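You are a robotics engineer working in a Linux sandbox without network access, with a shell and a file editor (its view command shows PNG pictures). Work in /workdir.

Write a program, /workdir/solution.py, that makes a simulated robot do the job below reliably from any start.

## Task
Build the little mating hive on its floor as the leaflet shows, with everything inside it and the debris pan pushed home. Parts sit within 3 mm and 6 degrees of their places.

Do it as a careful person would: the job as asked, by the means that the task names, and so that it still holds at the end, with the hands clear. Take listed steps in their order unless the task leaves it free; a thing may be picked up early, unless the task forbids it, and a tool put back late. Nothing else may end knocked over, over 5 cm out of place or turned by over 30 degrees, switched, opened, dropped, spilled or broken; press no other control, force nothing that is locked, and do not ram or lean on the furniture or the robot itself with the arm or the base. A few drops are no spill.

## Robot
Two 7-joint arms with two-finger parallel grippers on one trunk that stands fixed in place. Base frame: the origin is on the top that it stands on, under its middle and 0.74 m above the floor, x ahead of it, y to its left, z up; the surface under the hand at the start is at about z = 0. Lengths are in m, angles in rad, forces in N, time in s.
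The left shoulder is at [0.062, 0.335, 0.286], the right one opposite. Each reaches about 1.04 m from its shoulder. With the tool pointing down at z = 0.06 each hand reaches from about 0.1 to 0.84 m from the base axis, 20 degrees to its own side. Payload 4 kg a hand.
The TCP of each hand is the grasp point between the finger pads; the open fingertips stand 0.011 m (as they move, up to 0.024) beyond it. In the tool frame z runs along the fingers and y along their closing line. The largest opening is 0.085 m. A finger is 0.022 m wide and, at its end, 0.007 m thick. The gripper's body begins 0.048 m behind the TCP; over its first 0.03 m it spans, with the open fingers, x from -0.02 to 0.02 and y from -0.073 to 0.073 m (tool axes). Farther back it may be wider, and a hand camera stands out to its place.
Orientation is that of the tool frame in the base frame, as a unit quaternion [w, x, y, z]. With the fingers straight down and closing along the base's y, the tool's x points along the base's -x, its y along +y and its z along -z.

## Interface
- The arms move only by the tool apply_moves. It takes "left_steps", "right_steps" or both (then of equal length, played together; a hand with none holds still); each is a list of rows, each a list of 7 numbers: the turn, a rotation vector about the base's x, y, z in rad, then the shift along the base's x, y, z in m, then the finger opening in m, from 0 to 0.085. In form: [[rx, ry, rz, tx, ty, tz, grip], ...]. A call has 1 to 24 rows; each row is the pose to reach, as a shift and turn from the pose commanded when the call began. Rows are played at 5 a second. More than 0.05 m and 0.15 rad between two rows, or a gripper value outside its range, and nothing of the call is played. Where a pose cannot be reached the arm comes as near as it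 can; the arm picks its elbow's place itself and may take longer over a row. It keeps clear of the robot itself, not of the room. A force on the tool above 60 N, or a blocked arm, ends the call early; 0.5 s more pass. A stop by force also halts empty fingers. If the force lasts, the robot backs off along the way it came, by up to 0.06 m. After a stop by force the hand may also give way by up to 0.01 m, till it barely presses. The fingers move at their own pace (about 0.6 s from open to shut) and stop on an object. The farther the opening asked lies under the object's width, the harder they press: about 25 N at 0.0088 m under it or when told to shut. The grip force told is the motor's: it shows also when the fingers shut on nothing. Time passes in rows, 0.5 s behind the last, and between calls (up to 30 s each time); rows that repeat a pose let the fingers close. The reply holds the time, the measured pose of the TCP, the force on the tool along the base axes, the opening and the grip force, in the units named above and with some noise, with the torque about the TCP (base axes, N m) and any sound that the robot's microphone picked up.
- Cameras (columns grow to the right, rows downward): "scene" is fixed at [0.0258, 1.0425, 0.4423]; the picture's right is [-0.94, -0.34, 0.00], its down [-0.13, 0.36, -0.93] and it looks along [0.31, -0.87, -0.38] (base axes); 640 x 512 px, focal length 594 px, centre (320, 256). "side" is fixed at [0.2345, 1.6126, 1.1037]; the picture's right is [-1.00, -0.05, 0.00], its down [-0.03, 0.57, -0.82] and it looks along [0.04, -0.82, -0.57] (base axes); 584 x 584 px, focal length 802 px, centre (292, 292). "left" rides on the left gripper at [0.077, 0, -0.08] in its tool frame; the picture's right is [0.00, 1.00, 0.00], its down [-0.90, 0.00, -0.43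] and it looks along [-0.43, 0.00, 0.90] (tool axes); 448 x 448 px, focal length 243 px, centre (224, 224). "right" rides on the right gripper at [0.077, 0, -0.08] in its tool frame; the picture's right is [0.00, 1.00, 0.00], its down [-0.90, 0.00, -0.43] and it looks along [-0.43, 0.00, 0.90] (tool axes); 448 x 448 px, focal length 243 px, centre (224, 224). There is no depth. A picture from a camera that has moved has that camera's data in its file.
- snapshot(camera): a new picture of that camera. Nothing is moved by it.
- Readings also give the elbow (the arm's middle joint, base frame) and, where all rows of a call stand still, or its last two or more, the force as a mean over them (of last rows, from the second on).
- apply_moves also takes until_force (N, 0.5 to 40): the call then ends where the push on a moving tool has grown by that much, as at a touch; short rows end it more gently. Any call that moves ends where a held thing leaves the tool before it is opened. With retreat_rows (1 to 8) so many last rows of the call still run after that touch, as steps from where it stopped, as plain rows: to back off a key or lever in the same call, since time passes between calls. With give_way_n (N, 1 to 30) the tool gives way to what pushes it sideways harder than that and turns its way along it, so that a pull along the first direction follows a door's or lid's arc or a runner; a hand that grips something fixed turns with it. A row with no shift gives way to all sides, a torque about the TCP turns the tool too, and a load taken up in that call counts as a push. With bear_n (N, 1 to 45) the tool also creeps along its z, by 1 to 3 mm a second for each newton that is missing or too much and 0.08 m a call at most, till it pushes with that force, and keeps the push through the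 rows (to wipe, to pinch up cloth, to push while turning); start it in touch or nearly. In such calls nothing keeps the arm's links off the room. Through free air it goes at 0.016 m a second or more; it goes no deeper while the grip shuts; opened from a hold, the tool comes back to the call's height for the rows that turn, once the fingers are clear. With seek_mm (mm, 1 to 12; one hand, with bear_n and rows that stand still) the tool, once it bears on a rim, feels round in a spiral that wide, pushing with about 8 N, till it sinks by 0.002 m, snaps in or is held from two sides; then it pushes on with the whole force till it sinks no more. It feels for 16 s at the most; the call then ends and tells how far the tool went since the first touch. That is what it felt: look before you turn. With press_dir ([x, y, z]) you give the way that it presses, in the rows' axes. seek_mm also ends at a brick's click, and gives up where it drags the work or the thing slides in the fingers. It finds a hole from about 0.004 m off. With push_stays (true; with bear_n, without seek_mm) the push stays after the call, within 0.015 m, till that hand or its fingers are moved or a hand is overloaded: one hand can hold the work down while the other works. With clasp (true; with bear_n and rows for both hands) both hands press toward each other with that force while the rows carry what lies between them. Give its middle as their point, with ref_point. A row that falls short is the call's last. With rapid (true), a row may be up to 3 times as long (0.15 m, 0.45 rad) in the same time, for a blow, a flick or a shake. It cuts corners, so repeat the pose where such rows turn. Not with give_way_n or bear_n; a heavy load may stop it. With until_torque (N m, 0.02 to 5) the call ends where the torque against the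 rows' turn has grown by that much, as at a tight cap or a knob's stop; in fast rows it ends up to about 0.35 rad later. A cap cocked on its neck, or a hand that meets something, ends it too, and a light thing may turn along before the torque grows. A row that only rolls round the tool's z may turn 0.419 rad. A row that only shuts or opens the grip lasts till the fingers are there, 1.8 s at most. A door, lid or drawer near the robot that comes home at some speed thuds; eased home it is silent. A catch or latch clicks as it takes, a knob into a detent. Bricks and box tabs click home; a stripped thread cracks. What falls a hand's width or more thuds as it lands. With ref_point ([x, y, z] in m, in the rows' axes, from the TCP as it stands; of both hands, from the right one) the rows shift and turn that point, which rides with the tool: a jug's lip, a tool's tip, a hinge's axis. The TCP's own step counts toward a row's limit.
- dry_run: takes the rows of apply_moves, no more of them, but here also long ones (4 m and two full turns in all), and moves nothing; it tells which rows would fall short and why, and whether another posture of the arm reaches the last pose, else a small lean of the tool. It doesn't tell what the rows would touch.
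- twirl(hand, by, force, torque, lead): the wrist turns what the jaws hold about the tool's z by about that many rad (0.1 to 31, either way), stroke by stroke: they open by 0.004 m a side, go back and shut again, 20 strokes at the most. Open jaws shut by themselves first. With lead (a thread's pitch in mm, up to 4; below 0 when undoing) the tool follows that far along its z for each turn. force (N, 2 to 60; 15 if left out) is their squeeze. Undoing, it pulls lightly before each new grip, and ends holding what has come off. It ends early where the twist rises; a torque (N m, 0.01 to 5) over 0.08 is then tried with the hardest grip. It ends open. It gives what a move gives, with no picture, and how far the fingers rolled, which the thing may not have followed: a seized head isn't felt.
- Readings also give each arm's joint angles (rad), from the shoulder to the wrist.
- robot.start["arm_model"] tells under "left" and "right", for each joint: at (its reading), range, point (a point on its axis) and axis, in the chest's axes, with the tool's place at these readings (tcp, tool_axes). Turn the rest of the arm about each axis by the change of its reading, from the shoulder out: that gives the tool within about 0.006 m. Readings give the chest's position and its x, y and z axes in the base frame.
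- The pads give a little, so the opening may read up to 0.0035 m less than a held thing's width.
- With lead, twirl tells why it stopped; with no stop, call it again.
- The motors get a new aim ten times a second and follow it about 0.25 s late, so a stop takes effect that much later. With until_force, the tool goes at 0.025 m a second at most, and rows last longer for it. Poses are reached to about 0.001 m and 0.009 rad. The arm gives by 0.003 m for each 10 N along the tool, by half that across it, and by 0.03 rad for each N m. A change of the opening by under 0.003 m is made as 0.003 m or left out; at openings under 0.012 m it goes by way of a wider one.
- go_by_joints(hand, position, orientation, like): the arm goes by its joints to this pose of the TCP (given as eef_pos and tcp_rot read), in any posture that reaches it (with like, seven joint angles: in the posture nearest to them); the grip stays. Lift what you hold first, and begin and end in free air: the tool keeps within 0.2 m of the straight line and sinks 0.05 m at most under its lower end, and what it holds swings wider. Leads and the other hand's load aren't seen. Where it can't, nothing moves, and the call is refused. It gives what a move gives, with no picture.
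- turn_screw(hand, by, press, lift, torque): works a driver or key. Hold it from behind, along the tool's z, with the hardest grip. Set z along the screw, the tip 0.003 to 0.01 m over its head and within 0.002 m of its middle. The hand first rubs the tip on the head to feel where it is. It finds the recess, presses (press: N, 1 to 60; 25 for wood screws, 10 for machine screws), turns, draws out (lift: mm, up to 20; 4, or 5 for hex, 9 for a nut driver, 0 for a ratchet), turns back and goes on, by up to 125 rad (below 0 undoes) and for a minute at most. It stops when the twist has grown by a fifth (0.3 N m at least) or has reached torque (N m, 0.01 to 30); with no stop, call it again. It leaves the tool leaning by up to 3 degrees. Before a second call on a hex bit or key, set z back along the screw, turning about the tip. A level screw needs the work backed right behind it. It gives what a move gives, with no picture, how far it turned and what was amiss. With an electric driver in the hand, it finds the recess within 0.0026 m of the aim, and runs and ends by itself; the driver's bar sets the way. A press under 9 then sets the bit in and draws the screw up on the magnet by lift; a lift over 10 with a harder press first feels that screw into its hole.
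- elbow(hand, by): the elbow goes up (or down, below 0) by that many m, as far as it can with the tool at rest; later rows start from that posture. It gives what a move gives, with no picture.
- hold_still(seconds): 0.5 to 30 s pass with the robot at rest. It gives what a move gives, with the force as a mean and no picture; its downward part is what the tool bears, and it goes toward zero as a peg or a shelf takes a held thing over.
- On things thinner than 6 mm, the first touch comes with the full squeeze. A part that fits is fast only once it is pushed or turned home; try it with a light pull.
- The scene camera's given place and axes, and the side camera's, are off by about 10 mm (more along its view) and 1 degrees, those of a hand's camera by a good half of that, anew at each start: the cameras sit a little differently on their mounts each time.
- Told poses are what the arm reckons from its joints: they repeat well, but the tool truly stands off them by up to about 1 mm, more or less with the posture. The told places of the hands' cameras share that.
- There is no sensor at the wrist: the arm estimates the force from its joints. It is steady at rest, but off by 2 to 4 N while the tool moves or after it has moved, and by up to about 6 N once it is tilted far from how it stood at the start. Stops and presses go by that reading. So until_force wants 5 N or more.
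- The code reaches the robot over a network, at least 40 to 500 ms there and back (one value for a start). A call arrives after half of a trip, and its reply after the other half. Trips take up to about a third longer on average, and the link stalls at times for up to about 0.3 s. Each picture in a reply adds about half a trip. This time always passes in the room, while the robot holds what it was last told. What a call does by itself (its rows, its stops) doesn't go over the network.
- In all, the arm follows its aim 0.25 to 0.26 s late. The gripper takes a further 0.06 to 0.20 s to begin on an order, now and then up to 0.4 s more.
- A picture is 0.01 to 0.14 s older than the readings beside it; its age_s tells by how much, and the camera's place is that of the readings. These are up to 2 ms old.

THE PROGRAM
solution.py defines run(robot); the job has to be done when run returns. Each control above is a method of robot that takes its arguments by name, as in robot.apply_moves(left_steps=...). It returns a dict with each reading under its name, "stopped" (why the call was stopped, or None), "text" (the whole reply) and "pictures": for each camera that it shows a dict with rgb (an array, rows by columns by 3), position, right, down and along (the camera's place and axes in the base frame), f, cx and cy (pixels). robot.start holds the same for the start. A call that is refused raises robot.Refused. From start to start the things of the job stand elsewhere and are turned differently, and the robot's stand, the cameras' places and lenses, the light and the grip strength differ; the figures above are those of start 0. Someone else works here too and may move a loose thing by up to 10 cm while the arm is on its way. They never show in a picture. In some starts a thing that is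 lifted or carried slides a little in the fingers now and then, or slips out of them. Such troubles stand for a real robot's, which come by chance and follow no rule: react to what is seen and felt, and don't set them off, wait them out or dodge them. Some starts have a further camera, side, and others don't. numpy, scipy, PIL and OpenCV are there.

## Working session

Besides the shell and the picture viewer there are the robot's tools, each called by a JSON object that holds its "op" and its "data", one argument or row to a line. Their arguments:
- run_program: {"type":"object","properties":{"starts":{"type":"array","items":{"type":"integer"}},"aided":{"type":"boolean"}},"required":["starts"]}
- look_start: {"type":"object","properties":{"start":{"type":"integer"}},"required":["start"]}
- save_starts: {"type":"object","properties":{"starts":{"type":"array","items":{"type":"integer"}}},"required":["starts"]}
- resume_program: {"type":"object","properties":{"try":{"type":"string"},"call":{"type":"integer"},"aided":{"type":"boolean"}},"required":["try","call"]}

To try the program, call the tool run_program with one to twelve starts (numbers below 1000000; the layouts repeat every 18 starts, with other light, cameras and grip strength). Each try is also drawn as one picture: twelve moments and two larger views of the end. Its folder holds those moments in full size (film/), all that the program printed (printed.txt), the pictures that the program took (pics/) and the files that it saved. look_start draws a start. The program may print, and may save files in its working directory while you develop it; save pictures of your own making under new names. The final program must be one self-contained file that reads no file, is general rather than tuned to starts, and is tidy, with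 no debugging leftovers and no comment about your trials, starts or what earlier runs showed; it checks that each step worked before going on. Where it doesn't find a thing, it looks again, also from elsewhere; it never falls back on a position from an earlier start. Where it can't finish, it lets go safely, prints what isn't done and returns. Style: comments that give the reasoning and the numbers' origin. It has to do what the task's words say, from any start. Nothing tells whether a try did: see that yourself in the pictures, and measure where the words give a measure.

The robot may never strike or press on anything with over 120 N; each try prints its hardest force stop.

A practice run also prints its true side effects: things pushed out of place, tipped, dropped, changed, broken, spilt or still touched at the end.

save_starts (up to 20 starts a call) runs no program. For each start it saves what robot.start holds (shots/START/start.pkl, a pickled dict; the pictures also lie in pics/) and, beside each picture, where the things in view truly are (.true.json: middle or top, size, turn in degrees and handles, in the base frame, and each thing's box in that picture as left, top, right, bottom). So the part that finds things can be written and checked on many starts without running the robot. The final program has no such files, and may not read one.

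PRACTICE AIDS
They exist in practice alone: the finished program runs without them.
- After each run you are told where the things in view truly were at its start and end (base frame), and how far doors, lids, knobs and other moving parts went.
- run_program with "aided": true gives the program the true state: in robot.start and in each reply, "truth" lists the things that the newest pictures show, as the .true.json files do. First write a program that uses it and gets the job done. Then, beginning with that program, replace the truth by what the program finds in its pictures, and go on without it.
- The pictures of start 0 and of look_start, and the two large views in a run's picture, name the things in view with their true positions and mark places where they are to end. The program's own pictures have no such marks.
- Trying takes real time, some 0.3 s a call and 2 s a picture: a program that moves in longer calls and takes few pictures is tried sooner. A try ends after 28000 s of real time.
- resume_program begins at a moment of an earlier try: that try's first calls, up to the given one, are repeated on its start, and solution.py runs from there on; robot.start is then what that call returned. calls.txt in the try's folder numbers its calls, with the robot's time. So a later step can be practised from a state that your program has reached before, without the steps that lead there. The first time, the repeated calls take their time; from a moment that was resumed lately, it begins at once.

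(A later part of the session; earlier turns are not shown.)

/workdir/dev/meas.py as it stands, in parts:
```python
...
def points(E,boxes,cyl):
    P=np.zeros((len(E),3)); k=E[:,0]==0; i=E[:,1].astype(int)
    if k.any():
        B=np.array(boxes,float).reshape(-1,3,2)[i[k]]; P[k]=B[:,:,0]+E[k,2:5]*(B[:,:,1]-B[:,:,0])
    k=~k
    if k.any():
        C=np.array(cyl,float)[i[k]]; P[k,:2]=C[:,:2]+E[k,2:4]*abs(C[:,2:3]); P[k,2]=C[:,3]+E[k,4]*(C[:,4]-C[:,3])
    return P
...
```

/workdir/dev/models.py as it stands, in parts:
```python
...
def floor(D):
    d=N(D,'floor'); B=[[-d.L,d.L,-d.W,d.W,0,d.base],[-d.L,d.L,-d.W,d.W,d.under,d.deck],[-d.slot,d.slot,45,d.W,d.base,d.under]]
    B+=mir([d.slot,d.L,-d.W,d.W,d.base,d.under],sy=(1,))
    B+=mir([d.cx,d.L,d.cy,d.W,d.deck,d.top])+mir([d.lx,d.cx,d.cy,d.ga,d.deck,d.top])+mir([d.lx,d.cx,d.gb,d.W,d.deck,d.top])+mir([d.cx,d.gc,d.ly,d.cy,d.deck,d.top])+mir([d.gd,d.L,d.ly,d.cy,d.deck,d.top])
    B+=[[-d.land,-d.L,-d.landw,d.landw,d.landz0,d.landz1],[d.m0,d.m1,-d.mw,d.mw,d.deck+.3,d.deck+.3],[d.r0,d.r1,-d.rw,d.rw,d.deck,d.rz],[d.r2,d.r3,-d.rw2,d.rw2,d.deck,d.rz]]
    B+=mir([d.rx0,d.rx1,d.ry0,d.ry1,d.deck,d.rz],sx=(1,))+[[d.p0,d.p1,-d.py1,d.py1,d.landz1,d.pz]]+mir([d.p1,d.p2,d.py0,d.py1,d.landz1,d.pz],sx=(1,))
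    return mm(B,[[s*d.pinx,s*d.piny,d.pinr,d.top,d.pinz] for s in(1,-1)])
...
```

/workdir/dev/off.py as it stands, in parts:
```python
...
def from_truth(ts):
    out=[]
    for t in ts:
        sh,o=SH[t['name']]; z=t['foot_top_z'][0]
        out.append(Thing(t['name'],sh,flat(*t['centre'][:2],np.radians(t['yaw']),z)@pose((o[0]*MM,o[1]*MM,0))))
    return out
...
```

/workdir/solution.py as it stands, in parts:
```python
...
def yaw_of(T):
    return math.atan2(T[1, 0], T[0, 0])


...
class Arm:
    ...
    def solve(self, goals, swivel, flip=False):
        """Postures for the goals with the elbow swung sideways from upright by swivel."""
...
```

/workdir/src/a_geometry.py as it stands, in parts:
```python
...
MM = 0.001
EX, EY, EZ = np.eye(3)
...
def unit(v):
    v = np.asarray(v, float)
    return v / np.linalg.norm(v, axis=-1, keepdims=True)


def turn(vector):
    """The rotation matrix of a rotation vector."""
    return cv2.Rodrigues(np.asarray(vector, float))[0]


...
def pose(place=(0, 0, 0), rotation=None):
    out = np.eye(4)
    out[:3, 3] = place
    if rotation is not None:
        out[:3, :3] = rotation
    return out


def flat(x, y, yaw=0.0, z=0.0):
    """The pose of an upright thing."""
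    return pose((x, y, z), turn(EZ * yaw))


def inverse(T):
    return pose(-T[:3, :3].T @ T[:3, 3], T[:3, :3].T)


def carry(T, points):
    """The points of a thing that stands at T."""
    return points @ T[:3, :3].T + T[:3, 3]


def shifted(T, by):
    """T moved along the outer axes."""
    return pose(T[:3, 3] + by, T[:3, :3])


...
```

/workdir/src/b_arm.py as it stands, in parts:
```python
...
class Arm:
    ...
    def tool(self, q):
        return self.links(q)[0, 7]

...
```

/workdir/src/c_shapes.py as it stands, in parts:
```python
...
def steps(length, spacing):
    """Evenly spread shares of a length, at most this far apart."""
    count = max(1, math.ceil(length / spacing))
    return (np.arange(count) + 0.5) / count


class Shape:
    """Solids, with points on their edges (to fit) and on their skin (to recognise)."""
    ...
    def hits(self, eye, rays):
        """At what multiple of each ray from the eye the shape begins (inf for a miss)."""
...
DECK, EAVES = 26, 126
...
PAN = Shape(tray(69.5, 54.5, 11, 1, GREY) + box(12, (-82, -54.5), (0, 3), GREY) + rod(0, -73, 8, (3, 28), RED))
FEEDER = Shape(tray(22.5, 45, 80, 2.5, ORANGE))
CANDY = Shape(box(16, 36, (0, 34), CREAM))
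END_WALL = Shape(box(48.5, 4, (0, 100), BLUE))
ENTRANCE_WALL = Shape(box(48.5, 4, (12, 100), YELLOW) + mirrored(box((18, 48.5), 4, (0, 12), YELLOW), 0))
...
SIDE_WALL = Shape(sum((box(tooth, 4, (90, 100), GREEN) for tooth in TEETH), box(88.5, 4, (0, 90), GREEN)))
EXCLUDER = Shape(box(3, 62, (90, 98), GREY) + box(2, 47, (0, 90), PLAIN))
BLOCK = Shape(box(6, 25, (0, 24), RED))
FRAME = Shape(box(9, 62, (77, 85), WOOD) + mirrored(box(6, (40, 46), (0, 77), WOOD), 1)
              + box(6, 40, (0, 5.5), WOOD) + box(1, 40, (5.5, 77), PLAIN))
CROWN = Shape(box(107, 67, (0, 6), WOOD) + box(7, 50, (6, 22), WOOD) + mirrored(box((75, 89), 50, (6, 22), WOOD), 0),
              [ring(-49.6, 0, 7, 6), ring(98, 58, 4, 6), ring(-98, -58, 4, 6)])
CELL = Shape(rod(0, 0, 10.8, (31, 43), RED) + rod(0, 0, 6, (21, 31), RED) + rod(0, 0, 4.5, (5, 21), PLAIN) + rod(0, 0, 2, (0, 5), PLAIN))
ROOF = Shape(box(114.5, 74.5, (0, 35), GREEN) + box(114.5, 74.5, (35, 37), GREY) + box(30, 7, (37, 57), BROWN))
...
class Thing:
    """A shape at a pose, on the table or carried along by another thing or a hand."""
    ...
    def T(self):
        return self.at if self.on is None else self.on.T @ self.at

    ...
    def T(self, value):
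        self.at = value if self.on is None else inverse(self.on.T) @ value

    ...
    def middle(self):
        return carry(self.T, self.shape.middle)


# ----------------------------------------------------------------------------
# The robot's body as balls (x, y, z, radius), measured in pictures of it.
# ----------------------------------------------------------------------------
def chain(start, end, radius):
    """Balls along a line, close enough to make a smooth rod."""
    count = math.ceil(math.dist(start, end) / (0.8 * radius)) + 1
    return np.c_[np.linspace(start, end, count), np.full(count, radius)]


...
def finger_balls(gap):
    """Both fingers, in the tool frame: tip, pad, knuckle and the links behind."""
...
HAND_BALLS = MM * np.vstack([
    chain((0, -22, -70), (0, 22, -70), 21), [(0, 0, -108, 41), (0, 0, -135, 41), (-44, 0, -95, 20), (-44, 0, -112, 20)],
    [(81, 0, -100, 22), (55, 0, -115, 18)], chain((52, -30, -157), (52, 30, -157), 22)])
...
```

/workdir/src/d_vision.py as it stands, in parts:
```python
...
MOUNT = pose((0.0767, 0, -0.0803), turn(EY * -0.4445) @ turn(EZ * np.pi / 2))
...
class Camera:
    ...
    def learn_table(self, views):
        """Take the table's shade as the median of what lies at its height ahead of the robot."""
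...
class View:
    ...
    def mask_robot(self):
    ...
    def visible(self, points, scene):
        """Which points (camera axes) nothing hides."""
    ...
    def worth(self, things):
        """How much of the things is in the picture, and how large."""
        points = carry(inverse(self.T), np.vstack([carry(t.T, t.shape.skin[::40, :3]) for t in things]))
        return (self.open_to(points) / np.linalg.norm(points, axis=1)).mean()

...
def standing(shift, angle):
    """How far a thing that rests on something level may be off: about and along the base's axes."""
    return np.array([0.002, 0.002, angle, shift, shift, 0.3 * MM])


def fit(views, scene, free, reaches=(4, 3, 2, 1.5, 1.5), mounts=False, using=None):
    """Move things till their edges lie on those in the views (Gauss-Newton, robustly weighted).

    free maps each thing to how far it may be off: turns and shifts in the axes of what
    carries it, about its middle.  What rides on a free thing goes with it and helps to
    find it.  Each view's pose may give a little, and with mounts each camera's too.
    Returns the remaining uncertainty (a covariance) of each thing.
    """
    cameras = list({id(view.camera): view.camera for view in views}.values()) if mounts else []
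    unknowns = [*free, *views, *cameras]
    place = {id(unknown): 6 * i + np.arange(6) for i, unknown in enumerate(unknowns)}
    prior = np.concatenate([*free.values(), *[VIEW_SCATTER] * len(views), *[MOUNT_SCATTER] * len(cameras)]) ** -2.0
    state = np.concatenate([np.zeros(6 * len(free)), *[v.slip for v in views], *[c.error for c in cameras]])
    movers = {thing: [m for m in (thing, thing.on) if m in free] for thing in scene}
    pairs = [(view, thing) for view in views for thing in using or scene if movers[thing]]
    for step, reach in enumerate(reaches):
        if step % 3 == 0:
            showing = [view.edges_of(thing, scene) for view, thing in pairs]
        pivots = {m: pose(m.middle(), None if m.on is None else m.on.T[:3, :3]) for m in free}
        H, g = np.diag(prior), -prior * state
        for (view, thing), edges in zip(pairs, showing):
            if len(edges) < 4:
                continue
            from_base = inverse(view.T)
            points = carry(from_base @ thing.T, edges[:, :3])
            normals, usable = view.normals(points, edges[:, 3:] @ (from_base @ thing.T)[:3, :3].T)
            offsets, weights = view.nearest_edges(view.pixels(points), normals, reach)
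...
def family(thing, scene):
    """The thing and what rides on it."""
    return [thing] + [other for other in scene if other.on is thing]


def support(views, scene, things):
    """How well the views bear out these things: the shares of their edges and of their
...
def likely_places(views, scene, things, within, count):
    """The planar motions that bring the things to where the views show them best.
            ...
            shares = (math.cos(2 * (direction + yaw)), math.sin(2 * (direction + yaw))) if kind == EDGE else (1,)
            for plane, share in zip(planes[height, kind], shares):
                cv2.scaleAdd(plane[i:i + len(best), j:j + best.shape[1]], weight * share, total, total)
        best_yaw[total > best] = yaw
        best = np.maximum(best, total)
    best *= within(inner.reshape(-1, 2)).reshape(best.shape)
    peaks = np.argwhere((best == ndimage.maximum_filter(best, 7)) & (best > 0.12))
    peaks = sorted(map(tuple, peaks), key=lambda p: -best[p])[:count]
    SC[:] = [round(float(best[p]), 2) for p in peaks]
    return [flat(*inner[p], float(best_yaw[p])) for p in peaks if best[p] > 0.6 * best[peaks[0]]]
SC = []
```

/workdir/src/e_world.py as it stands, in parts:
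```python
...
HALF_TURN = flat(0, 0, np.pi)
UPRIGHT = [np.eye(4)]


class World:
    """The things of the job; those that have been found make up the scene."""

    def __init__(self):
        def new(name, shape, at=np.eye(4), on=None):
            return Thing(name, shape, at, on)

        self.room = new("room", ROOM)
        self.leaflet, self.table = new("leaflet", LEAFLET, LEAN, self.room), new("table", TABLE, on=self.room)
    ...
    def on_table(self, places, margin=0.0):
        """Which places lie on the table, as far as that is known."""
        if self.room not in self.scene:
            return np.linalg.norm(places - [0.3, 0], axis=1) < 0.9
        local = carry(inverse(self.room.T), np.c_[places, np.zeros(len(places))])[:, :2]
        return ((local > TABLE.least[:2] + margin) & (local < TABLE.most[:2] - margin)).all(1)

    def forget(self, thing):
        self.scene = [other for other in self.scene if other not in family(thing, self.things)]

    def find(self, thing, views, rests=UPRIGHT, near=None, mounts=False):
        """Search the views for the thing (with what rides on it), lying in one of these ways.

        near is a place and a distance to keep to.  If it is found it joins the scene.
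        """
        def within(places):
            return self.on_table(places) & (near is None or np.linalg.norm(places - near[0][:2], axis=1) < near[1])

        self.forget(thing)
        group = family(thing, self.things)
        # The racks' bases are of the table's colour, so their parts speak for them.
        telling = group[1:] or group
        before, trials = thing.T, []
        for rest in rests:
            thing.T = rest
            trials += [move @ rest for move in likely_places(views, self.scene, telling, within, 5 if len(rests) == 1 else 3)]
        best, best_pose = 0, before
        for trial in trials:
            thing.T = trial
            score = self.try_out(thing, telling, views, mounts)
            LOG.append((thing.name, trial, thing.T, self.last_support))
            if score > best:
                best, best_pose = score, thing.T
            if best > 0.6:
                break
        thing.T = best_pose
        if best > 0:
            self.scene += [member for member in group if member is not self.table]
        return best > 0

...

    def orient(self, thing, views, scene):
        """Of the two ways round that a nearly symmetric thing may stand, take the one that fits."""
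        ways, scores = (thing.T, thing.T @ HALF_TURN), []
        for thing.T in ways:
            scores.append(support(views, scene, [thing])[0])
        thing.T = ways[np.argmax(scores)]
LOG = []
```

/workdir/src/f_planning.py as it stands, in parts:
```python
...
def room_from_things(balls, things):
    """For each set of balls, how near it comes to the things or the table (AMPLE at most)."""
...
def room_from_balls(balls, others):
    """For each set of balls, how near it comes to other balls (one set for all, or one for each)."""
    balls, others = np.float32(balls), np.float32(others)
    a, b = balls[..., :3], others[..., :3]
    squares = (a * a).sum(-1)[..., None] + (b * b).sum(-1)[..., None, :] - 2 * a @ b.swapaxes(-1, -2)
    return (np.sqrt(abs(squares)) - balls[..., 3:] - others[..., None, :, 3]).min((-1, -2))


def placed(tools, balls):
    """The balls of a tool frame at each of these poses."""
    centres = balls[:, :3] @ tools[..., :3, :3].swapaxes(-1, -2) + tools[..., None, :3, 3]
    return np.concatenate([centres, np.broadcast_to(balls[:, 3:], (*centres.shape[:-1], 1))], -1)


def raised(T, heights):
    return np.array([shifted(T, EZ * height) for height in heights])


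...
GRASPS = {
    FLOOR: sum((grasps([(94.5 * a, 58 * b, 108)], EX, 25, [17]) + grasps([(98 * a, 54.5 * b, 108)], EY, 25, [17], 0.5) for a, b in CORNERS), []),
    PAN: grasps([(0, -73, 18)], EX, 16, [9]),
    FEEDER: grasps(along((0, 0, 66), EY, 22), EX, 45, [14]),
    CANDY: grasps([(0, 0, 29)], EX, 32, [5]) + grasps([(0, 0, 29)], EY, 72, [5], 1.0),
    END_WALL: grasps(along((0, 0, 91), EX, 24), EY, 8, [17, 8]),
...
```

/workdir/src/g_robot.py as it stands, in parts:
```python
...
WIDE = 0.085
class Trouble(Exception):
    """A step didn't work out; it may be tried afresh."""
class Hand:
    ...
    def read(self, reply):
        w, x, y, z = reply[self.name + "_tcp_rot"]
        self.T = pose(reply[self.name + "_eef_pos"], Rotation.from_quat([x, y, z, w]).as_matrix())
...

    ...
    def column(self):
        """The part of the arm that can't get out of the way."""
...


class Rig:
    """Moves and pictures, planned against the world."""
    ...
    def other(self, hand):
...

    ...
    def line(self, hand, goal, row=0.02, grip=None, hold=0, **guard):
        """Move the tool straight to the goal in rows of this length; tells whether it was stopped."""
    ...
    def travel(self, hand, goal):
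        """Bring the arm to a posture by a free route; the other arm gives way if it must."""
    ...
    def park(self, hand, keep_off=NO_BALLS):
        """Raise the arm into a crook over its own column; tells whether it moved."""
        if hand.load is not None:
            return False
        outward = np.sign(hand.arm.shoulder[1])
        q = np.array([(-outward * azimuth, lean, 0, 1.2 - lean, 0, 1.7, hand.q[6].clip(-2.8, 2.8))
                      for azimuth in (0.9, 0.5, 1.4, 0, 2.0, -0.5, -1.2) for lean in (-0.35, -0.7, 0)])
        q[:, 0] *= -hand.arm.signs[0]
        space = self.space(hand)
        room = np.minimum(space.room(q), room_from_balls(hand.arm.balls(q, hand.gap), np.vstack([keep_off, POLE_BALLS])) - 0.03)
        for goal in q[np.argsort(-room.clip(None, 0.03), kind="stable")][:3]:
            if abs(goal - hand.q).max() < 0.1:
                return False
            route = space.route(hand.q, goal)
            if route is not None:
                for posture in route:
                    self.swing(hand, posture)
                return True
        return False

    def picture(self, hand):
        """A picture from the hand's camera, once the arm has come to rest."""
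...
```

```bash
cd /workdir && python3 - <<'E'
p='/workdir/src/d_vision.py'; s=open(p).read()
s=s.replace("pivots = {m: pose(m.middle(), None if m.on is None else m.on.T[:3, :3]) for m in free}","pivots = {m: m.pivot() for m in free}")
s=s.replace('''free maps each thing to how far it may be off: turns and shifts in the axes of what
    carries it, about its middle.  What''','''free maps each thing to how far it may be off, as turns and shifts at its pivot.  What''')
open(p,'w').write(s)
p='/workdir/src/c_shapes.py'; s=open(p).read()
s=s.replace('''        return carry(self.T, self.shape.middle)
''','''        return carry(self.T, self.shape.middle)

    def pivot(self):
        """The frame in which its small motions are reckoned: in a hand the tool's, else at its middle."""
        if self.on is None:
            return pose(self.middle())
        return pose(self.middle(), self.on.T[:3, :3]) if isinstance(self.on, Thing) else self.on.T
''')
open(p,'w').write(s)
p='/workdir/src/g_robot.py'; s=open(p).read()
s=s.replace('''        outward = np.sign(hand.arm.shoulder[1])
        q = np.array([(-outward * azimuth,''','''        outward = np.sign(hand.arm.shoulder[1]) * hand.arm.signs[0]
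        q = np.array([(outward * azimuth,''').replace("        q[:, 0] *= -hand.arm.signs[0]\n","")
s+='''
    def look(self, points, distance, hands=None, dislike=None, keep_off=NO_BALLS):
        """Bring a camera to where it sees these points from about that far, and take a picture.

        dislike(directions) is an added cost for each direction from the points to the camera.
        Returns None if there is no such place.
        """
        target = points.mean(0)
        directions = np.array([turn(EZ * azimuth) @ turn(-EY * elevation) @ EX
                               for azimuth in np.radians(np.arange(0, 360, 30)) for elevation in np.radians([20, 35, 50, 65, 80])])
        cameras, costs = [], []
        for direction, extra in zip(directions, dislike(directions) if dislike else 1 - directions[:, 2]):
            for farther in 1, 1.5:
                eye = target + farther * distance * direction
                hidden = np.min([t.shape.hits(carry(inverse(t.T), eye), (points - eye) @ t.T[:3, :3]) for t in self.world.scene], 0) < 0.97
                side = unit(np.cross(direction, EZ))
                for roll in np.radians(np.arange(0, 360, 45)):
                    # Aimed 12 degrees off, the points show in the upper part, clear of the fingers.
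                    cameras.append(pose(eye, np.array([side, np.cross(side, direction), -direction]).T @ turn(EZ * roll) @ turn(-EX * 0.2)))
                    costs.append(extra + 4 * hidden.mean() + 2 * (farther - 1))
        tools, costs = np.array(cameras) @ inverse(MOUNT), np.array(costs)
        tools, costs = tools[tools[:, 2, 2] < 0], costs[tools[:, 2, 2] < 0]
        choices = []
        for hand in hands or [h for h in self.hands if h.load is None]:
            space = self.space(hand, whole=self.other(hand).load is not None)
            space.others = np.vstack([space.others, keep_off])
            cheap = np.argsort(costs)[:400]
            q, posture_costs = space.postures(tools[cheap, None], hand_too=True)
            q, total = q[:, 0], costs[cheap] + posture_costs + 0.5 * np.linalg.norm((q[:, 0] - hand.q) * LEVERS, axis=1)
            for i in np.argsort(total)[:25]:
                if np.isfinite(total[i]):
                    eye = (tools[cheap[i]] @ MOUNT)[:3, 3]
                    sight = chain(target, eye + 0.1 * unit(target - eye), 0.01)
                    body = np.vstack([hand.arm.balls(q[i], hand.gap)[0, :len(hand.arm.limbs)], space.others])
                    choices.append((total[i] + 3 * (room_from_balls(sight, body) < -0.005), hand, q[i]))
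        for _, hand, posture in sorted(choices, key=lambda choice: choice[0])[:4]:
            try:
                self.travel(hand, posture)
            except Trouble:
                continue
            return self.picture(hand)
        return None
'''
open(p,'w').write(s)
E
cat > src/h_transfer.py <<'E'

# ----------------------------------------------------------------------------
# Choosing how a thing is taken from one place to another.
# ----------------------------------------------------------------------------
# How one grasp works out at one place: the arm's postures along the way, the
# opening of the jaws there, and the cost.
Fit = collections.namedtuple("Fit", "way postures opening cost")
Transfer = collections.namedtuple("Transfer", "hand grasp take give cost")

# By how much the jaws open wider than the thing, with what that costs: to come down
# round a thing takes more room than to let go of it.
TO_TAKE = (24 * MM, 0), (14 * MM, 0.4), (8 * MM, 1.2)
TO_GIVE = (12 * MM, 0), (6 * MM, 0.2), (3.5 * MM, 0.6)


def fits(rig, hand, part, way, numbers, margins, standing_at=None, without=()):
    """Which of the part's grasps (by number) work all along a way of its poses.

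    The way starts where the part rests, and the open hand comes or goes straight above that.
    """
    all_grasps = GRASPS[part.shape]
    numbers = np.array(list(numbers), int)
    if len(numbers) == 0:
        return {}
    tools = way @ np.array([all_grasps[i].tool for i in numbers])[:, None]
    widths = np.array([all_grasps[i].width for i in numbers])
    leans = np.arccos(np.clip(-tools[:, 0, 2, 2], -1, 1))
    costs = np.where(leans < 1.35, (leans / 0.55) ** 2, np.inf)
    space = rig.space(hand, [part, *without], whole=False)
    space.load, space.gap = NO_BALLS, WIDE / 2
    resting = Thing(part.name, part.shape, way[0] if standing_at is None else standing_at)
    openings = np.zeros(len(numbers))
    for width in np.unique(widths):
        these = np.flatnonzero((widths == width) & np.isfinite(costs))
        shut = room_from_things(placed(tools[these], finger_balls(width)), space.things).min(1)
        above = tools[these, :1] + np.array([0, 0.012, 0.025, 0.05, 0.08])[:, None, None] * np.outer(np.eye(4)[2], np.eye(4)[3])
        body = room_from_things(placed(np.hstack([above, tools[these]]), HAND_BALLS), space.things).min(1)
        body = np.minimum(body, room_from_things(placed(above, HAND_BALLS), [resting]).min(1)) - 2 * MM
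        best = np.full(len(these), np.inf)
        for margin, cost in margins:
            todo = np.flatnonzero((best > cost + 0.3) & (np.minimum(shut, body) > MM))
            opening = min(width + margin, WIDE)
            balls = placed(above[todo], finger_balls(opening))
            room = np.minimum.reduce([room_from_things(balls, space.things).min(1), shut[todo], body[todo]])
            # Beside the thing itself the open fingers have only the room that their opening gives.
            feasible = (room > MM) & (room_from_things(balls, [resting]).min(1) > MM)
            total = np.where(feasible, cost + 150 * (5 * MM - room).clip(0), np.inf)
            openings[these[todo[total < best[todo]]]] = opening
            best[todo] = np.minimum(best[todo], total)
        costs[these] += best
    good = np.flatnonzero(np.isfinite(costs))
    postures, arm_costs = space.postures(tools[good])
    return {numbers[i]: Fit(way, q, openings[i], costs[i] + cost) for i, q, cost in zip(good, postures, arm_costs) if np.isfinite(cost)}


def cheapest(tables):
    """For each grasp the best of its fits in several tables."""
    best = {}
    for table, extra in tables:
        for number, found in table.items():
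            if number not in best or found.cost + extra < best[number].cost:
                best[number] = found._replace(cost=found.cost + extra)
    return best


def takings(rig, hand, part, at=None, numbers=None):
    """The grasps by which the hand can pick the part up.

    It is lifted clear of everything (150 mm) if the arm reaches that far, else of the
    racks' pegs.  A light thing that lies at the end of the arm's reach may also be met
    askew, since the closing jaws square it up.
    """
    at = part.T if at is None else at
    numbers = range(len(GRASPS[part.shape])) if numbers is None else numbers
    high = fits(rig, hand, part, raised(at, [0, 0.07, 0.15]), numbers, TO_TAKE)
    rest = [number for number in numbers if number not in high]
    tables = [(high, 0), (fits(rig, hand, part, raised(at, [0, 0.05]), rest, TO_TAKE), 0.8)]
    if part.shape in (BLOCK, CANDY) and not any(table for table, _ in tables):
        for askew in -0.25, 0.25, -0.5, 0.5:
            way = raised(pose(at[:3, 3], turn(EZ * askew) @ at[:3, :3]), [0, 0.05])
            tables.append((fits(rig, hand, part, way, numbers, [(45 * MM, 0)], at), 1 + 4 * abs(askew)))
    return cheapest(tables)


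def transfers(rig, part, ways, takes=None):
    """All the ways to bring the part along one of these ways to its end, the best first."""
    found = []
    for hand in rig.hands:
        take = takings(rig, hand, part) if takes is None else takes[hand]
        give = cheapest([(fits(rig, hand, part, way, take, TO_GIVE), 0) for way in ways])
        for number, end in give.items():
            grasp = GRASPS[part.shape][number]
            swing = np.linalg.norm((take[number].postures[-1] - end.postures[-1]) * LEVERS)
            found.append(Transfer(hand, grasp, take[number], end, grasp.cost + take[number].cost + end.cost + 0.2 * swing))
    return sorted(found, key=lambda transfer: transfer.cost)


# ----------------------------------------------------------------------------
# The leaflet's steps.
# ----------------------------------------------------------------------------
# seat: the part's pose on the floor.  turns: into how many equal turns about its upright
# it fits.  entry: how far above the seat the close fit begins.  drop: how far above the
# seat it is let go, where the fingers can't follow.
Step = collections.namedtuple("Step", "shape seat turns entry drop")


def step(shape, x, y, z, yaw=0.0, turns=2, entry=0, drop=0):
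    return Step(shape, flat(x * MM, y * MM, yaw, z * MM), turns, entry * MM, drop * MM)


STEPS = [
    step(PAN, 0, -2, 2, turns=1, drop=2),
    step(FEEDER, 58.4, 0, DECK, entry=4),
    step(CANDY, 58.4, 0, DECK + 2.5, entry=77.5, drop=56),
    step(END_WALL, 98, 0, DECK, np.pi / 2, entry=100),
    step(ENTRANCE_WALL, -98, 0, DECK, np.pi / 2, entry=100),
    step(SIDE_WALL, 0, 58, DECK, turns=1, entry=100),
    step(SIDE_WALL, 0, -58, DECK, turns=1, entry=100),
    step(EXCLUDER, 23.9, 0, DECK, entry=10),
    step(BLOCK, -111, 0, DECK, entry=4),
    *(step(FRAME, x, 0, EAVES - 10 - 77, entry=10, drop=2.5) for x in (-0.1, -33.2, -66.1)),
    step(CROWN, 0, 0, EAVES, turns=1, entry=8),
    step(CELL, -49.6, 0, EAVES + 6 - 31, turns=6, entry=31),
    step(ROOF, 0, 0, 117, entry=31),
]


def ways_in(step, floor):
    """For each way round that the part fits: its poses from where it is let go out to free air."""
    if step.shape is PAN:
        # Out along the slot, till the far rim is 10 mm clear of the floor, and then up.
        offsets = np.array([(0, 0, 2), (0, -65, 2), (0, -130, 2), (0, -140, 40)]) * MM
    elif step.shape is BLOCK:
        # Its pocket lies only 3 mm off the entrance wall, so it comes in from outside.
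        offsets = np.array([(0, 0, 0), (0, 0, 10), (-20, 0, 35), (-20, 0, 80)]) * MM
    else:
        # Straight up till it is 22 mm over the pins, or over what it is set on.
        top = max(0.134 - step.seat[2, 3], step.entry) + 22 * MM
        offsets = np.linspace(step.drop, top, 3)[:, None] * EZ
    return [floor @ np.array([shifted(step.seat, by) for by in offsets]) @ flat(0, 0, 2 * np.pi * i / step.turns)
            for i in range(step.turns)]
E
cat >> dev/off.py <<'E'
class FakeRobot:
    class Refused(Exception): pass
    def __init__(s,st): s.start=st
ROOMS={}
def true_world(L):
    W=World(); tr=from_truth(true_things(L)); used=[]
    for t in W.things:
        c=[x for x in tr if x.shape is t.shape and x not in used]
        if c and t.on is None: t.T=c[0].T
    W.wall_rack.T=[x for x in tr if x.shape is ENTRANCE_WALL][0].T@flat(0,.066,z=-.008)
    W.frame_rack.T=[x for x in tr if x.shape is EXCLUDER][0].T@flat(-.069,0,z=-.008)
    W.scene=[t for t in W.things if t not in (W.table,W.stand,W.room,W.leaflet)]
    if os.path.exists('/workdir/dev/rooms.pkl'):
        r=pickle.load(open('/workdir/dev/rooms.pkl','rb')).get(L)
        if r is not None:
            W.room.T=r[0]; W.scene+=[W.room,W.leaflet]
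            if r[1] is not None: W.stand.T=r[1]; W.scene.append(W.stand)
    return W,Rig(FakeRobot(pickle.load(open(f'/workdir/shots/{L}/start.pkl','rb'))),W)
E
cat > /tmp/t8.py <<'E'
exec(open('/workdir/dev/off.py').read())
for L in eval(sys.argv[1]):
    W,rig=true_world(L); print('==',L); done=[]
    for st in STEPS:
        t0=time.time(); part=[t for t in W.scene if t.shape is st.shape and t not in done][0]
        takes={h:takings(rig,h,part) for h in rig.hands}
        tr=transfers(rig,part,ways_in(st,W.floor.T),takes)
        b=tr[0] if tr else None
        print(f'{part.name:15s} {time.time()-t0:.1f}s',[len(v) for v in takes.values()],len(tr),b and (b.hand.name,'cost %.1f take %.1f give %.1f'%(b.cost,b.take.cost,b.give.cost),'lean %.0f'%np.degrees(np.arccos(-b.grasp.tool[2,2])),(b.grasp.tool[:3,3]*1000).round().tolist(),round(b.take.opening*1000),round(b.give.opening*1000)))
        part.on=W.floor; part.at=st.seat; done.append(part)
E
python3 /tmp/t8.py '[1]'
```

```text
== 1
debris pan      0.1s [11, 0] 0 None
feeder          0.4s [50, 70] 50 ('right', 'cost 0.1 take 0.0 give 0.0', 'lean 0', [0.0, 0.0, 74.0], 69, 57)
candy           0.4s [29, 10] 10 ('left', 'cost 1.0 take 0.0 give 0.8', 'lean 0', [0.0, 0.0, 48.0], 56, 44)
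end wall        0.7s [63, 53] 44 ('right', 'cost 2.2 take 0.5 give 0.5', 'lean 12', [28.0, 0.0, 108.0], 32, 20)
entrance wall   0.6s [52, 5] 27 ('right', 'cost 2.4 take 2.1 give 0.1', 'lean 12', [2.0, 0.0, 99.0], 32, 20)
side wall       0.5s [72, 42] 54 ('left', 'cost 1.6 take 1.2 give 0.1', 'lean 12', [-2.0, 0.0, 95.0], 32, 20)
side wall       0.4s [111, 37] 81 ('left', 'cost 0.8 take 0.6 give 0.0', 'lean 0', [0.0, 0.0, 95.0], 32, 20)
excluder        0.8s [106, 74] 161 ('left', 'cost 0.3 take 0.0 give 0.1', 'lean 0', [0.0, 0.0, 110.0], 30, 18)
entrance block  0.7s [120, 2] 0 None
frame           0.6s [132, 132] 36 ('left', 'cost 1.4 take 0.0 give 0.7', 'lean 0', [0.0, 0.0, 103.0], 42, 24)
frame           0.9s [132, 89] 72 ('left', 'cost 1.1 take 0.0 give 0.4', 'lean 0', [0.0, 0.0, 103.0], 42, 30)
frame           0.8s [136, 82] 66 ('left', 'cost 1.2 take 0.0 give 0.5', 'lean 0', [0.0, 0.0, 103.0], 42, 30)
crown board     0.7s [140, 0] 112 ('left', 'cost 0.2 take 0.0 give 0.0', 'lean 0', [0.0, 0.0, 34.0], 38, 26)
queen cell      1.4s [229, 45] 72 ('left', 'cost 0.5 take 0.0 give 0.3', 'lean 0', [0.0, 0.0, 59.0], 46, 34)
roof            0.7s [11, 123] 106 ('right', 'cost 0.2 take 0.0 give 0.0', 'lean 0', [0.0, 0.0, 65.0], 38, 26)
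```

```bash
cd /workdir && sed -i 's/PAN: grasps(\[(0, -73, 18)\], EX, 16, \[9\]),/PAN: grasps([(0, -78.5, 18)], EX, 16, [10, 4]),/' src/f_planning.py && cat > src/i_job.py <<'E'

# ----------------------------------------------------------------------------
# The job.
# ----------------------------------------------------------------------------
DOWN = np.diag([-1.0, 1, -1])
# In the jaws a thing lies flat against the pads, but may slide and turn between them.
IN_JAWS = np.array([0.004, 0.08, 0.008, 4 * MM, 0.6 * MM, 4 * MM])
# A part on the hive may sit a little askew or high.
ON_HIVE = np.array([0.02, 0.02, 0.03, 2 * MM, 2 * MM, 3 * MM])


def slab(height):
    """Stands for whatever hasn't been seen yet."""
    return Thing("unseen", Shape(box(1500, 1500, (0, height), PLAIN), spacing=1.0), np.eye(4))


class Job:
    def __init__(self, robot):
        self.world = World()
        self.rig = Rig(robot, self.world)
        self.floor = self.world.floor

    # ---- Looking round ----

    def survey(self):
        """Find everything, and learn the cameras' mounts from it."""
        world, rig = self.world, self.rig
        # The leaflet, 265 mm high, is the tallest thing to be met.
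        world.scene = [slab(270)]
        views = []
        for hand in rig.hands:
            rig.line(hand, shifted(hand.T, EZ * max(0, 0.42 - hand.T[2, 3])), 0.04, WIDE)
        # The hand that is farthest over on the other's side goes first.
        order = sorted(rig.hands, key=lambda h: h.T[1, 3] * np.sign(h.arm.shoulder[1]))
        for hand in order:
            posture = hand.arm.solve(pose((0.33, 0.2 * np.sign(hand.arm.shoulder[1]), 0.45), DOWN), 0)[0][0]
            rig.travel(hand, np.r_[posture[:6], 2.4 * np.sign(hand.q[6])])
        for hand in order:
            start = hand.q
            for quarter in range(4):
                rig.swing(hand, start - quarter * np.pi / 2 * np.sign(start[6]) * np.eye(7)[6])
                views.append(rig.picture(hand))
            hand.camera.learn_table(views[-4:])
        world.scene = []
        world.find(world.room, views)
        large = [world.floor, world.wall_rack, world.frame_rack, world.crown, world.pan, world.roof]
        for thing in large:
            world.guess(thing, views)
        self.calibrate(views, (8, 7, 6, 5, 4, 3, 2, 2, 1.5))
        for thing in [world.room] + large:
            if thing in world.scene and not world.confirm(thing, views):
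                world.forget(thing)
        self.search([world.room, *large, world.feeder, world.candy, world.block, world.cell], views, [world.stand])
        # Close and slanting views of the floor fix the mounts along their lines of sight.
        corners = carry(self.floor.T, FLOOR.balls[:12, :3])
        for hand in order:
            for side in 1, -1:
                wanted = unit(EZ + side * 0.7 * EY)
                views.append(rig.look(corners, 0.27, [hand], lambda directions: 3 * (1 - directions @ wanted)))
        views = [view for view in views if view]
        self.calibrate(views, (4, 3, 2, 1.5, 1.5, 1.5))
        for thing in world.crown, *world.side_walls:
            world.orient(thing, views, world.scene)

    def calibrate(self, views, reaches):
        parts = [thing for thing in self.world.scene if thing.shape in GRASPS]
        free = {thing.on or thing: standing(10 * MM, 0.1) for thing in parts}
        free.update({thing: standing(0.5 * MM, 0.01) for thing in parts if thing.on})
        fit(views, self.world.scene, free, reaches, True, parts)
        for view in views:
            view.camera.doubt = 2 * MM
            view.mask_robot()

    def search(self, things, views, optional=(), near=None):
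        """Find these things in the views, looking further where the table has been seen worst."""
        world, rig = self.world, self.rig
        places = np.mgrid[-0.3:1.15:0.04, -1:1:0.04, 0.02:1].reshape(3, -1).T
        for _ in range(12):
            for thing in [*things, *optional]:
                if thing not in world.scene and views:
                    world.find(thing, views, RESTS.get(thing.shape, UPRIGHT), near)
            missing = [thing for thing in things if thing not in world.scene]
            spots = places[world.on_table(places[:, :2], 0.04)]
            spots = spots[room_from_things(np.c_[spots + 0.03 * EZ, 0 * spots[:, 0]][:, None], world.scene) > 0.03]
            spots = spots[room_from_balls(np.c_[spots, 0 * spots[:, 0]][:, None], np.vstack([POLE_BALLS] + [h.column() for h in rig.hands])) > 0.01]
            seen = np.zeros(len(spots))
            for view in views:
                points = carry(inverse(view.T), spots)
                seen += view.visible(points, world.scene) * (0.6 / np.linalg.norm(points, axis=1)) ** 2
            need = np.exp(-seen) * (1 if near is None else np.exp(-np.linalg.norm(spots - near[0], axis=1) ** 2 / near[1] ** 2))
            if not missing:
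                return
            apart_squared = ((spots[:, None] - spots) ** 2).sum(2)
            middle = (np.exp(-apart_squared / 0.15 ** 2) @ need).argmax()
            patch = spots[np.argsort(apart_squared[middle] / need)[:12]]
            world.scene.append(slab(150))
            view = rig.look(patch + 0.15 * EZ, 0.25)
            world.scene.pop()
            views += [view] if view else []
            places = places if view else places[np.linalg.norm(places - spots[middle], axis=1) > 0.15]
        raise Trouble("not found: " + ", ".join(thing.name for thing in missing))
E
python3 - <<'E'
p='/workdir/src/e_world.py'; s=open(p).read()
a=s.index("    def find(self"); b=s.index("    def orient(self")
s=s[:a]+'''    def telling(self, thing):
        """What is looked for to find the thing: the racks' bases are of the table's colour,
        so their parts speak for them."""
        group = family(thing, self.things)
        return group if thing.shape in GRASPS else group[1:] or group

    def admit(self, thing):
        self.scene += [member for member in family(thing, self.things) if member is not self.table and member not in self.scene]

    def guess(self, thing, views):
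        """Put the thing where the search likes it best, unchecked."""
        thing.T = np.eye(4)
        for thing.T in likely_places(views, self.scene, self.telling(thing), self.on_table, 1):
            self.admit(thing)

    def find(self, thing, views, rests=UPRIGHT, near=None):
        """Search the views for the thing (with what rides on it), lying in one of these ways.

        near is a place and a distance to keep to.  If it is found it joins the scene.
        """
        def within(places):
            return self.on_table(places) & (near is None or np.linalg.norm(places - near[0][:2], axis=1) < near[1])

        self.forget(thing)
        best, best_pose = 0, thing.T
        for rest in rests:
            thing.T = rest
            for move in likely_places(views, self.scene, self.telling(thing), within, 4):
                thing.T = move @ rest
                score = self.confirm(thing, views)
                if score > best:
                    best, best_pose = score, thing.T
            if best > 0.6:
                break
        thing.T = best_pose
        if best > 0:
            self.admit(thing)
        return best > 0

    def confirm(self, thing, views):
        """Fit the thing from where it is thought to be; zero if the pictures don't bear it out."""
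        scene, telling = list(dict.fromkeys(self.scene + family(thing, self.things))), self.telling(thing)
        views = sorted(views, key=lambda v: -v.worth(telling))[:4]
        slips = [view.slip for view in views]
        rough = (9, 7, 6) if thing is self.room else ()
        fit(views, scene, {thing: standing(15 * MM, 0.2)}, (*rough, 4, 3, 2, 1.5, 1.5), using=telling)
        if thing.shape in (CROWN, FLOOR):
            self.orient(thing, views, scene)
        edges, colours, length = support(views, scene, telling)
        NOTE("confirm", thing.name, thing.T, edges, colours, length)
        for view, slip in zip(views, slips):
            view.slip = slip
        return edges * (0.3 + 0.7 * colours) if edges > 0.4 and colours > 0.3 and length > 25 else 0

'''+s[b:].replace("LOG = []\n","def NOTE(*a): pass\n")
s=s.replace("UPRIGHT = [np.eye(4)]\n","""UPRIGHT = [np.eye(4)]


def lying(shape, *turns):
    \"\"\"The poses in which the shape rests on the table after each of these turns (degrees).\"\"\"
    rotations = [turn(np.radians(vector)) for vector in turns]
    return [pose(-R @ shape.middle * [1, 1, 0] - EZ * (shape.edges[:, :3] @ R[2]).min(), R) for R in rotations]


RESTS = {CELL: UPRIGHT + lying(CELL, (0, 76, 0)), BLOCK: UPRIGHT + lying(BLOCK, (0, 90, 0), (90, 0, 0))}
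""")
open(p,'w').write(s)
p='/workdir/src/d_vision.py'; s=open(p).read()
s=s.replace("    SC[:] = [round(float(best[p]), 2) for p in peaks]\n","").replace("SC = []\n","").replace("if best[p] > 0.6 * best[peaks[0]]]","if best[p] > 0.7 * best[peaks[0]]]")
open(p,'w').write(s)
E
cat > dev/hook.py <<'E'

# ======== development hooks (not part of the final program) ========
import pickle, time, os, sys, io, traceback
np.set_printoptions(precision=4, suppress=True, linewidth=200)
_F = None
def NOTE(*a):
    def f(x):
        if isinstance(x, np.ndarray) and x.shape == (4, 4): return '<%.1f %.1f %.1f yaw %.2f tilt %.2f>' % (*(x[:3, 3] * 1000), np.degrees(yaw_of(x)), np.degrees(np.arccos(min(1, abs(x[2, 2])))))
        if isinstance(x, (float, np.floating)): return '%.3g' % x
        return str(x)
    if _F: _F.write('[%d] ' % _R.n + ' '.join(f(x) for x in a) + '\n'); _F.flush()
class Rec:
    def __init__(s, r, n=0):
        s.r = r; s.start = r.start; s.Refused = r.Refused; s.n = n; s.truth = {}; s.f = open('rec.pkl', 'wb') if not getattr(r, 'replay', 0) else None
        s.dump(('start', {}, {k: v for k, v in r.start.items() if k != 'pictures'}))
    def dump(s, x):
        if s.f: pickle.dump(x, s.f); s.f.flush()
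    def __getattr__(s, name):
        def call(**kw):
            s.n += 1
            try: rep = getattr(s.r, name)(**kw)
            except s.Refused as e:
                s.dump((name, kw, str(e))); NOTE('REFUSED', name, e); raise
            s.dump((name, kw, rep))
            if rep.get('stopped'): NOTE('stopped', name, rep['stopped'])
            if 'truth' in rep: s.truth = rep['truth']
            s.last = rep
            return rep
        return call
_SHAPES = {k: v for k, v in list(globals().items()) if isinstance(v, Shape)}
def save_job(job, name):
    class P(pickle.Pickler):
        def persistent_id(s, o):
            if isinstance(o, Rec): return 'robot'
            if isinstance(o, Shape):
                for k, v in _SHAPES.items():
                    if v is o: return k
            if isinstance(o, type) and globals().get(o.__name__) is o: return o.__name__
    with open(name, 'wb') as f: P(f).dump(job)
def load_job(name, robot):
    class U(pickle.Unpickler):
        def persistent_load(s, k): return robot if k == 'robot' else globals()[k]
    return U(open(name, 'rb')).load()
def checkpoint(job, tag):
    NOTE('CHECKPOINT', tag, 'cpu %.0f' % time.process_time(), 'wall %.0f' % (time.time() - _T0)); save_job(job, 'ck_%d.pkl' % _R.n)
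def begin(robot, n=0):
    global _F, _R, _T0
    _F = open('notes.txt', 'w'); _R = Rec(robot, n); _T0 = time.time()
    return _R
E
cat > dev/mk.sh <<'E'
#!/bin/bash
# usage: mk.sh tail.py  -> solution.py = src + hooks + tail
cd /workdir; cat src/*.py dev/hook.py "$@" > solution.py; python3 -m py_compile solution.py && wc -l solution.py
E
chmod +x dev/mk.sh; cat > /tmp/tail.py <<'E'
def run(robot):
    r = begin(robot); job = Job(r)
    NOTE(os.getcwd(), os.path.exists('/workdir/dev'), os.cpu_count(), os.environ.get('OMP_NUM_THREADS'))
    try: job.survey()
    except Exception: NOTE(traceback.format_exc()); print('FAILED')
    for t in job.world.scene: NOTE('is', t.name, t.T)
    for h in job.rig.hands: NOTE(h.name, h.camera.error * 1000)
    checkpoint(job, 'survey')
E
dev/mk.sh /tmp/tail.py
```

```text
1594 solution.py
```

{"op": "run_program", "data": {
  "starts": [1,11],
  "aided": true
}}

```text
start 1: the program ran to its end; ended at 2 s after 2 calls; force stops 0; side effects: none; picture: runs/011_start1/film.png
truly, at the start (base frame, m): hive floor middle [0.243, 0.09, 0.067], turned 87.0 degrees; debris pan middle [0.448, 0.322, 0.014], turned -95.0 degrees; notched side wall middle [0.264, 0.388, 0.058], turned -94.0 degrees; notched side wall middle [0.308, 0.385, 0.058], turned -94.0 degrees; entrance wall middle [0.176, 0.394, 0.058], turned -94.0 degrees; end wall middle [0.22, 0.391, 0.058], turned -94.0 degrees; wax frame middle [0.231, -0.194, 0.051], turned -97.0 degrees; wax frame middle [0.237, -0.148, 0.051], turned -97.0 degrees; wax frame middle [0.243, -0.103, 0.051], turned -97.0 degrees; queen excluder middle [0.226, -0.24, 0.057], turned -97.0 degrees; feeder middle [0.404, -0.157, 0.04], turned -4.0 degrees; bee candy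 middle [0.026, -0.139, 0.017], turned 146.0 degrees; crown board middle [0.417, 0.634, 0.011], turned 85.0 degrees; queen cell middle [0.395, 0.429, 0.022], turned 115.0 degrees; entrance block middle [0.205, 0.581, 0.012], turned -60.0 degrees; hive roof middle [0.53, -0.422, 0.029], turned -108.0 degrees
truly, at the end (base frame, m): hive floor middle [0.243, 0.09, 0.067], turned 87.0 degrees; debris pan middle [0.448, 0.322, 0.014], turned -95.0 degrees; notched side wall middle [0.264, 0.388, 0.058], turned -94.0 degrees; notched side wall middle [0.308, 0.385, 0.058], turned -94.0 degrees; entrance wall middle [0.176, 0.394, 0.058], turned -94.0 degrees; end wall middle [0.22, 0.391, 0.058], turned -94.0 degrees; wax frame middle [0.231, -0.194, 0.051], turned -97.0 degrees; wax frame middle [0.237, -0.148, 0.051], turned -97.0 degrees; wax frame middle [0.243, -0.103, 0.051], turned -97.0 degrees; queen excluder middle [0.226, -0.24, 0.057], turned -97.0 degrees; feeder middle [0.404, -0.157, 0.04], turned -4.0 degrees; bee candy middle [0.026, -0.139, 0.017], turned 146.0 degrees; crown board middle [0.417, 0.634, 0.011], turned 85.0 degrees; queen cell middle [0.395, 0.429, 0.022], turned 115.0 degrees; entrance block middle [0.205, 0.581, 0.012], turned -60.0 degrees; hive roof middle [0.53, -0.422, 0.029], turned -108.0 degrees
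FAILED

start 11: the program ran to its end; ended at 2 s after 2 calls; force stops 0; side effects: none; picture: runs/011_start11/film.png
truly, at the start (base frame, m): hive floor middle [0.445, 0.285, 0.067], turned 99.0 degrees; debris pan middle [0.673, -0.066, 0.014], turned 168.0 degrees; notched side wall middle [0.706, 0.154, 0.058], turned 155.0 degrees; notched side wall middle [0.687, 0.115, 0.058], turned 155.0 degrees; entrance wall middle [0.743, 0.234, 0.058], turned 155.0 degrees; end wall middle [0.724, 0.194, 0.058], turned 155.0 degrees; wax frame middle [0.222, 0.188, 0.051], turned -174.0 degrees; wax frame middle [0.268, 0.193, 0.051], turned -174.0 degrees; wax frame middle [0.314, 0.198, 0.051], turned -174.0 degrees; queen excluder middle [0.177, 0.182, 0.057], turned -174.0 degrees; feeder middle [0.048, 0.182, 0.04], turned 38.0 degrees; bee candy middle [-0.002, -0.112, 0.017], turned -152.0 degrees; crown board middle [0.99, -0.007, 0.011], turned 134.0 degrees; queen cell middle [0.975, 0.323, 0.022], turned -171.0 degrees; entrance block middle [1.048, 0.286, 0.012], turned 61.0 degrees; hive roof middle [0.202, -0.038, 0.029], turned 98.0 degrees
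truly, at the end (base frame, m): hive floor middle [0.445, 0.285, 0.067], turned 99.0 degrees; debris pan middle [0.673, -0.066, 0.014], turned 168.0 degrees; notched side wall middle [0.706, 0.154, 0.058], turned 155.0 degrees; notched side wall middle [0.687, 0.115, 0.058], turned 155.0 degrees; entrance wall middle [0.743, 0.234, 0.058], turned 155.0 degrees; end wall middle [0.724, 0.194, 0.058], turned 155.0 degrees; wax frame middle [0.222, 0.188, 0.051], turned -174.0 degrees; wax frame middle [0.268, 0.193, 0.051], turned -174.0 degrees; wax frame middle [0.314, 0.198, 0.051], turned -174.0 degrees; queen excluder middle [0.177, 0.182, 0.057], turned -174.0 degrees; feeder middle [0.048, 0.182, 0.04], turned 38.0 degrees; bee candy middle [-0.002, -0.112, 0.017], turned -152.0 degrees; crown board middle [0.99, -0.007, 0.011], turned 134.0 degrees; queen cell middle [0.975, 0.323, 0.022], turned -171.0 degrees; entrance block middle [1.048, 0.286, 0.012], turned 61.0 degrees; hive roof middle [0.202, -0.038, 0.029], turned 98.0 degrees
FAILED
```

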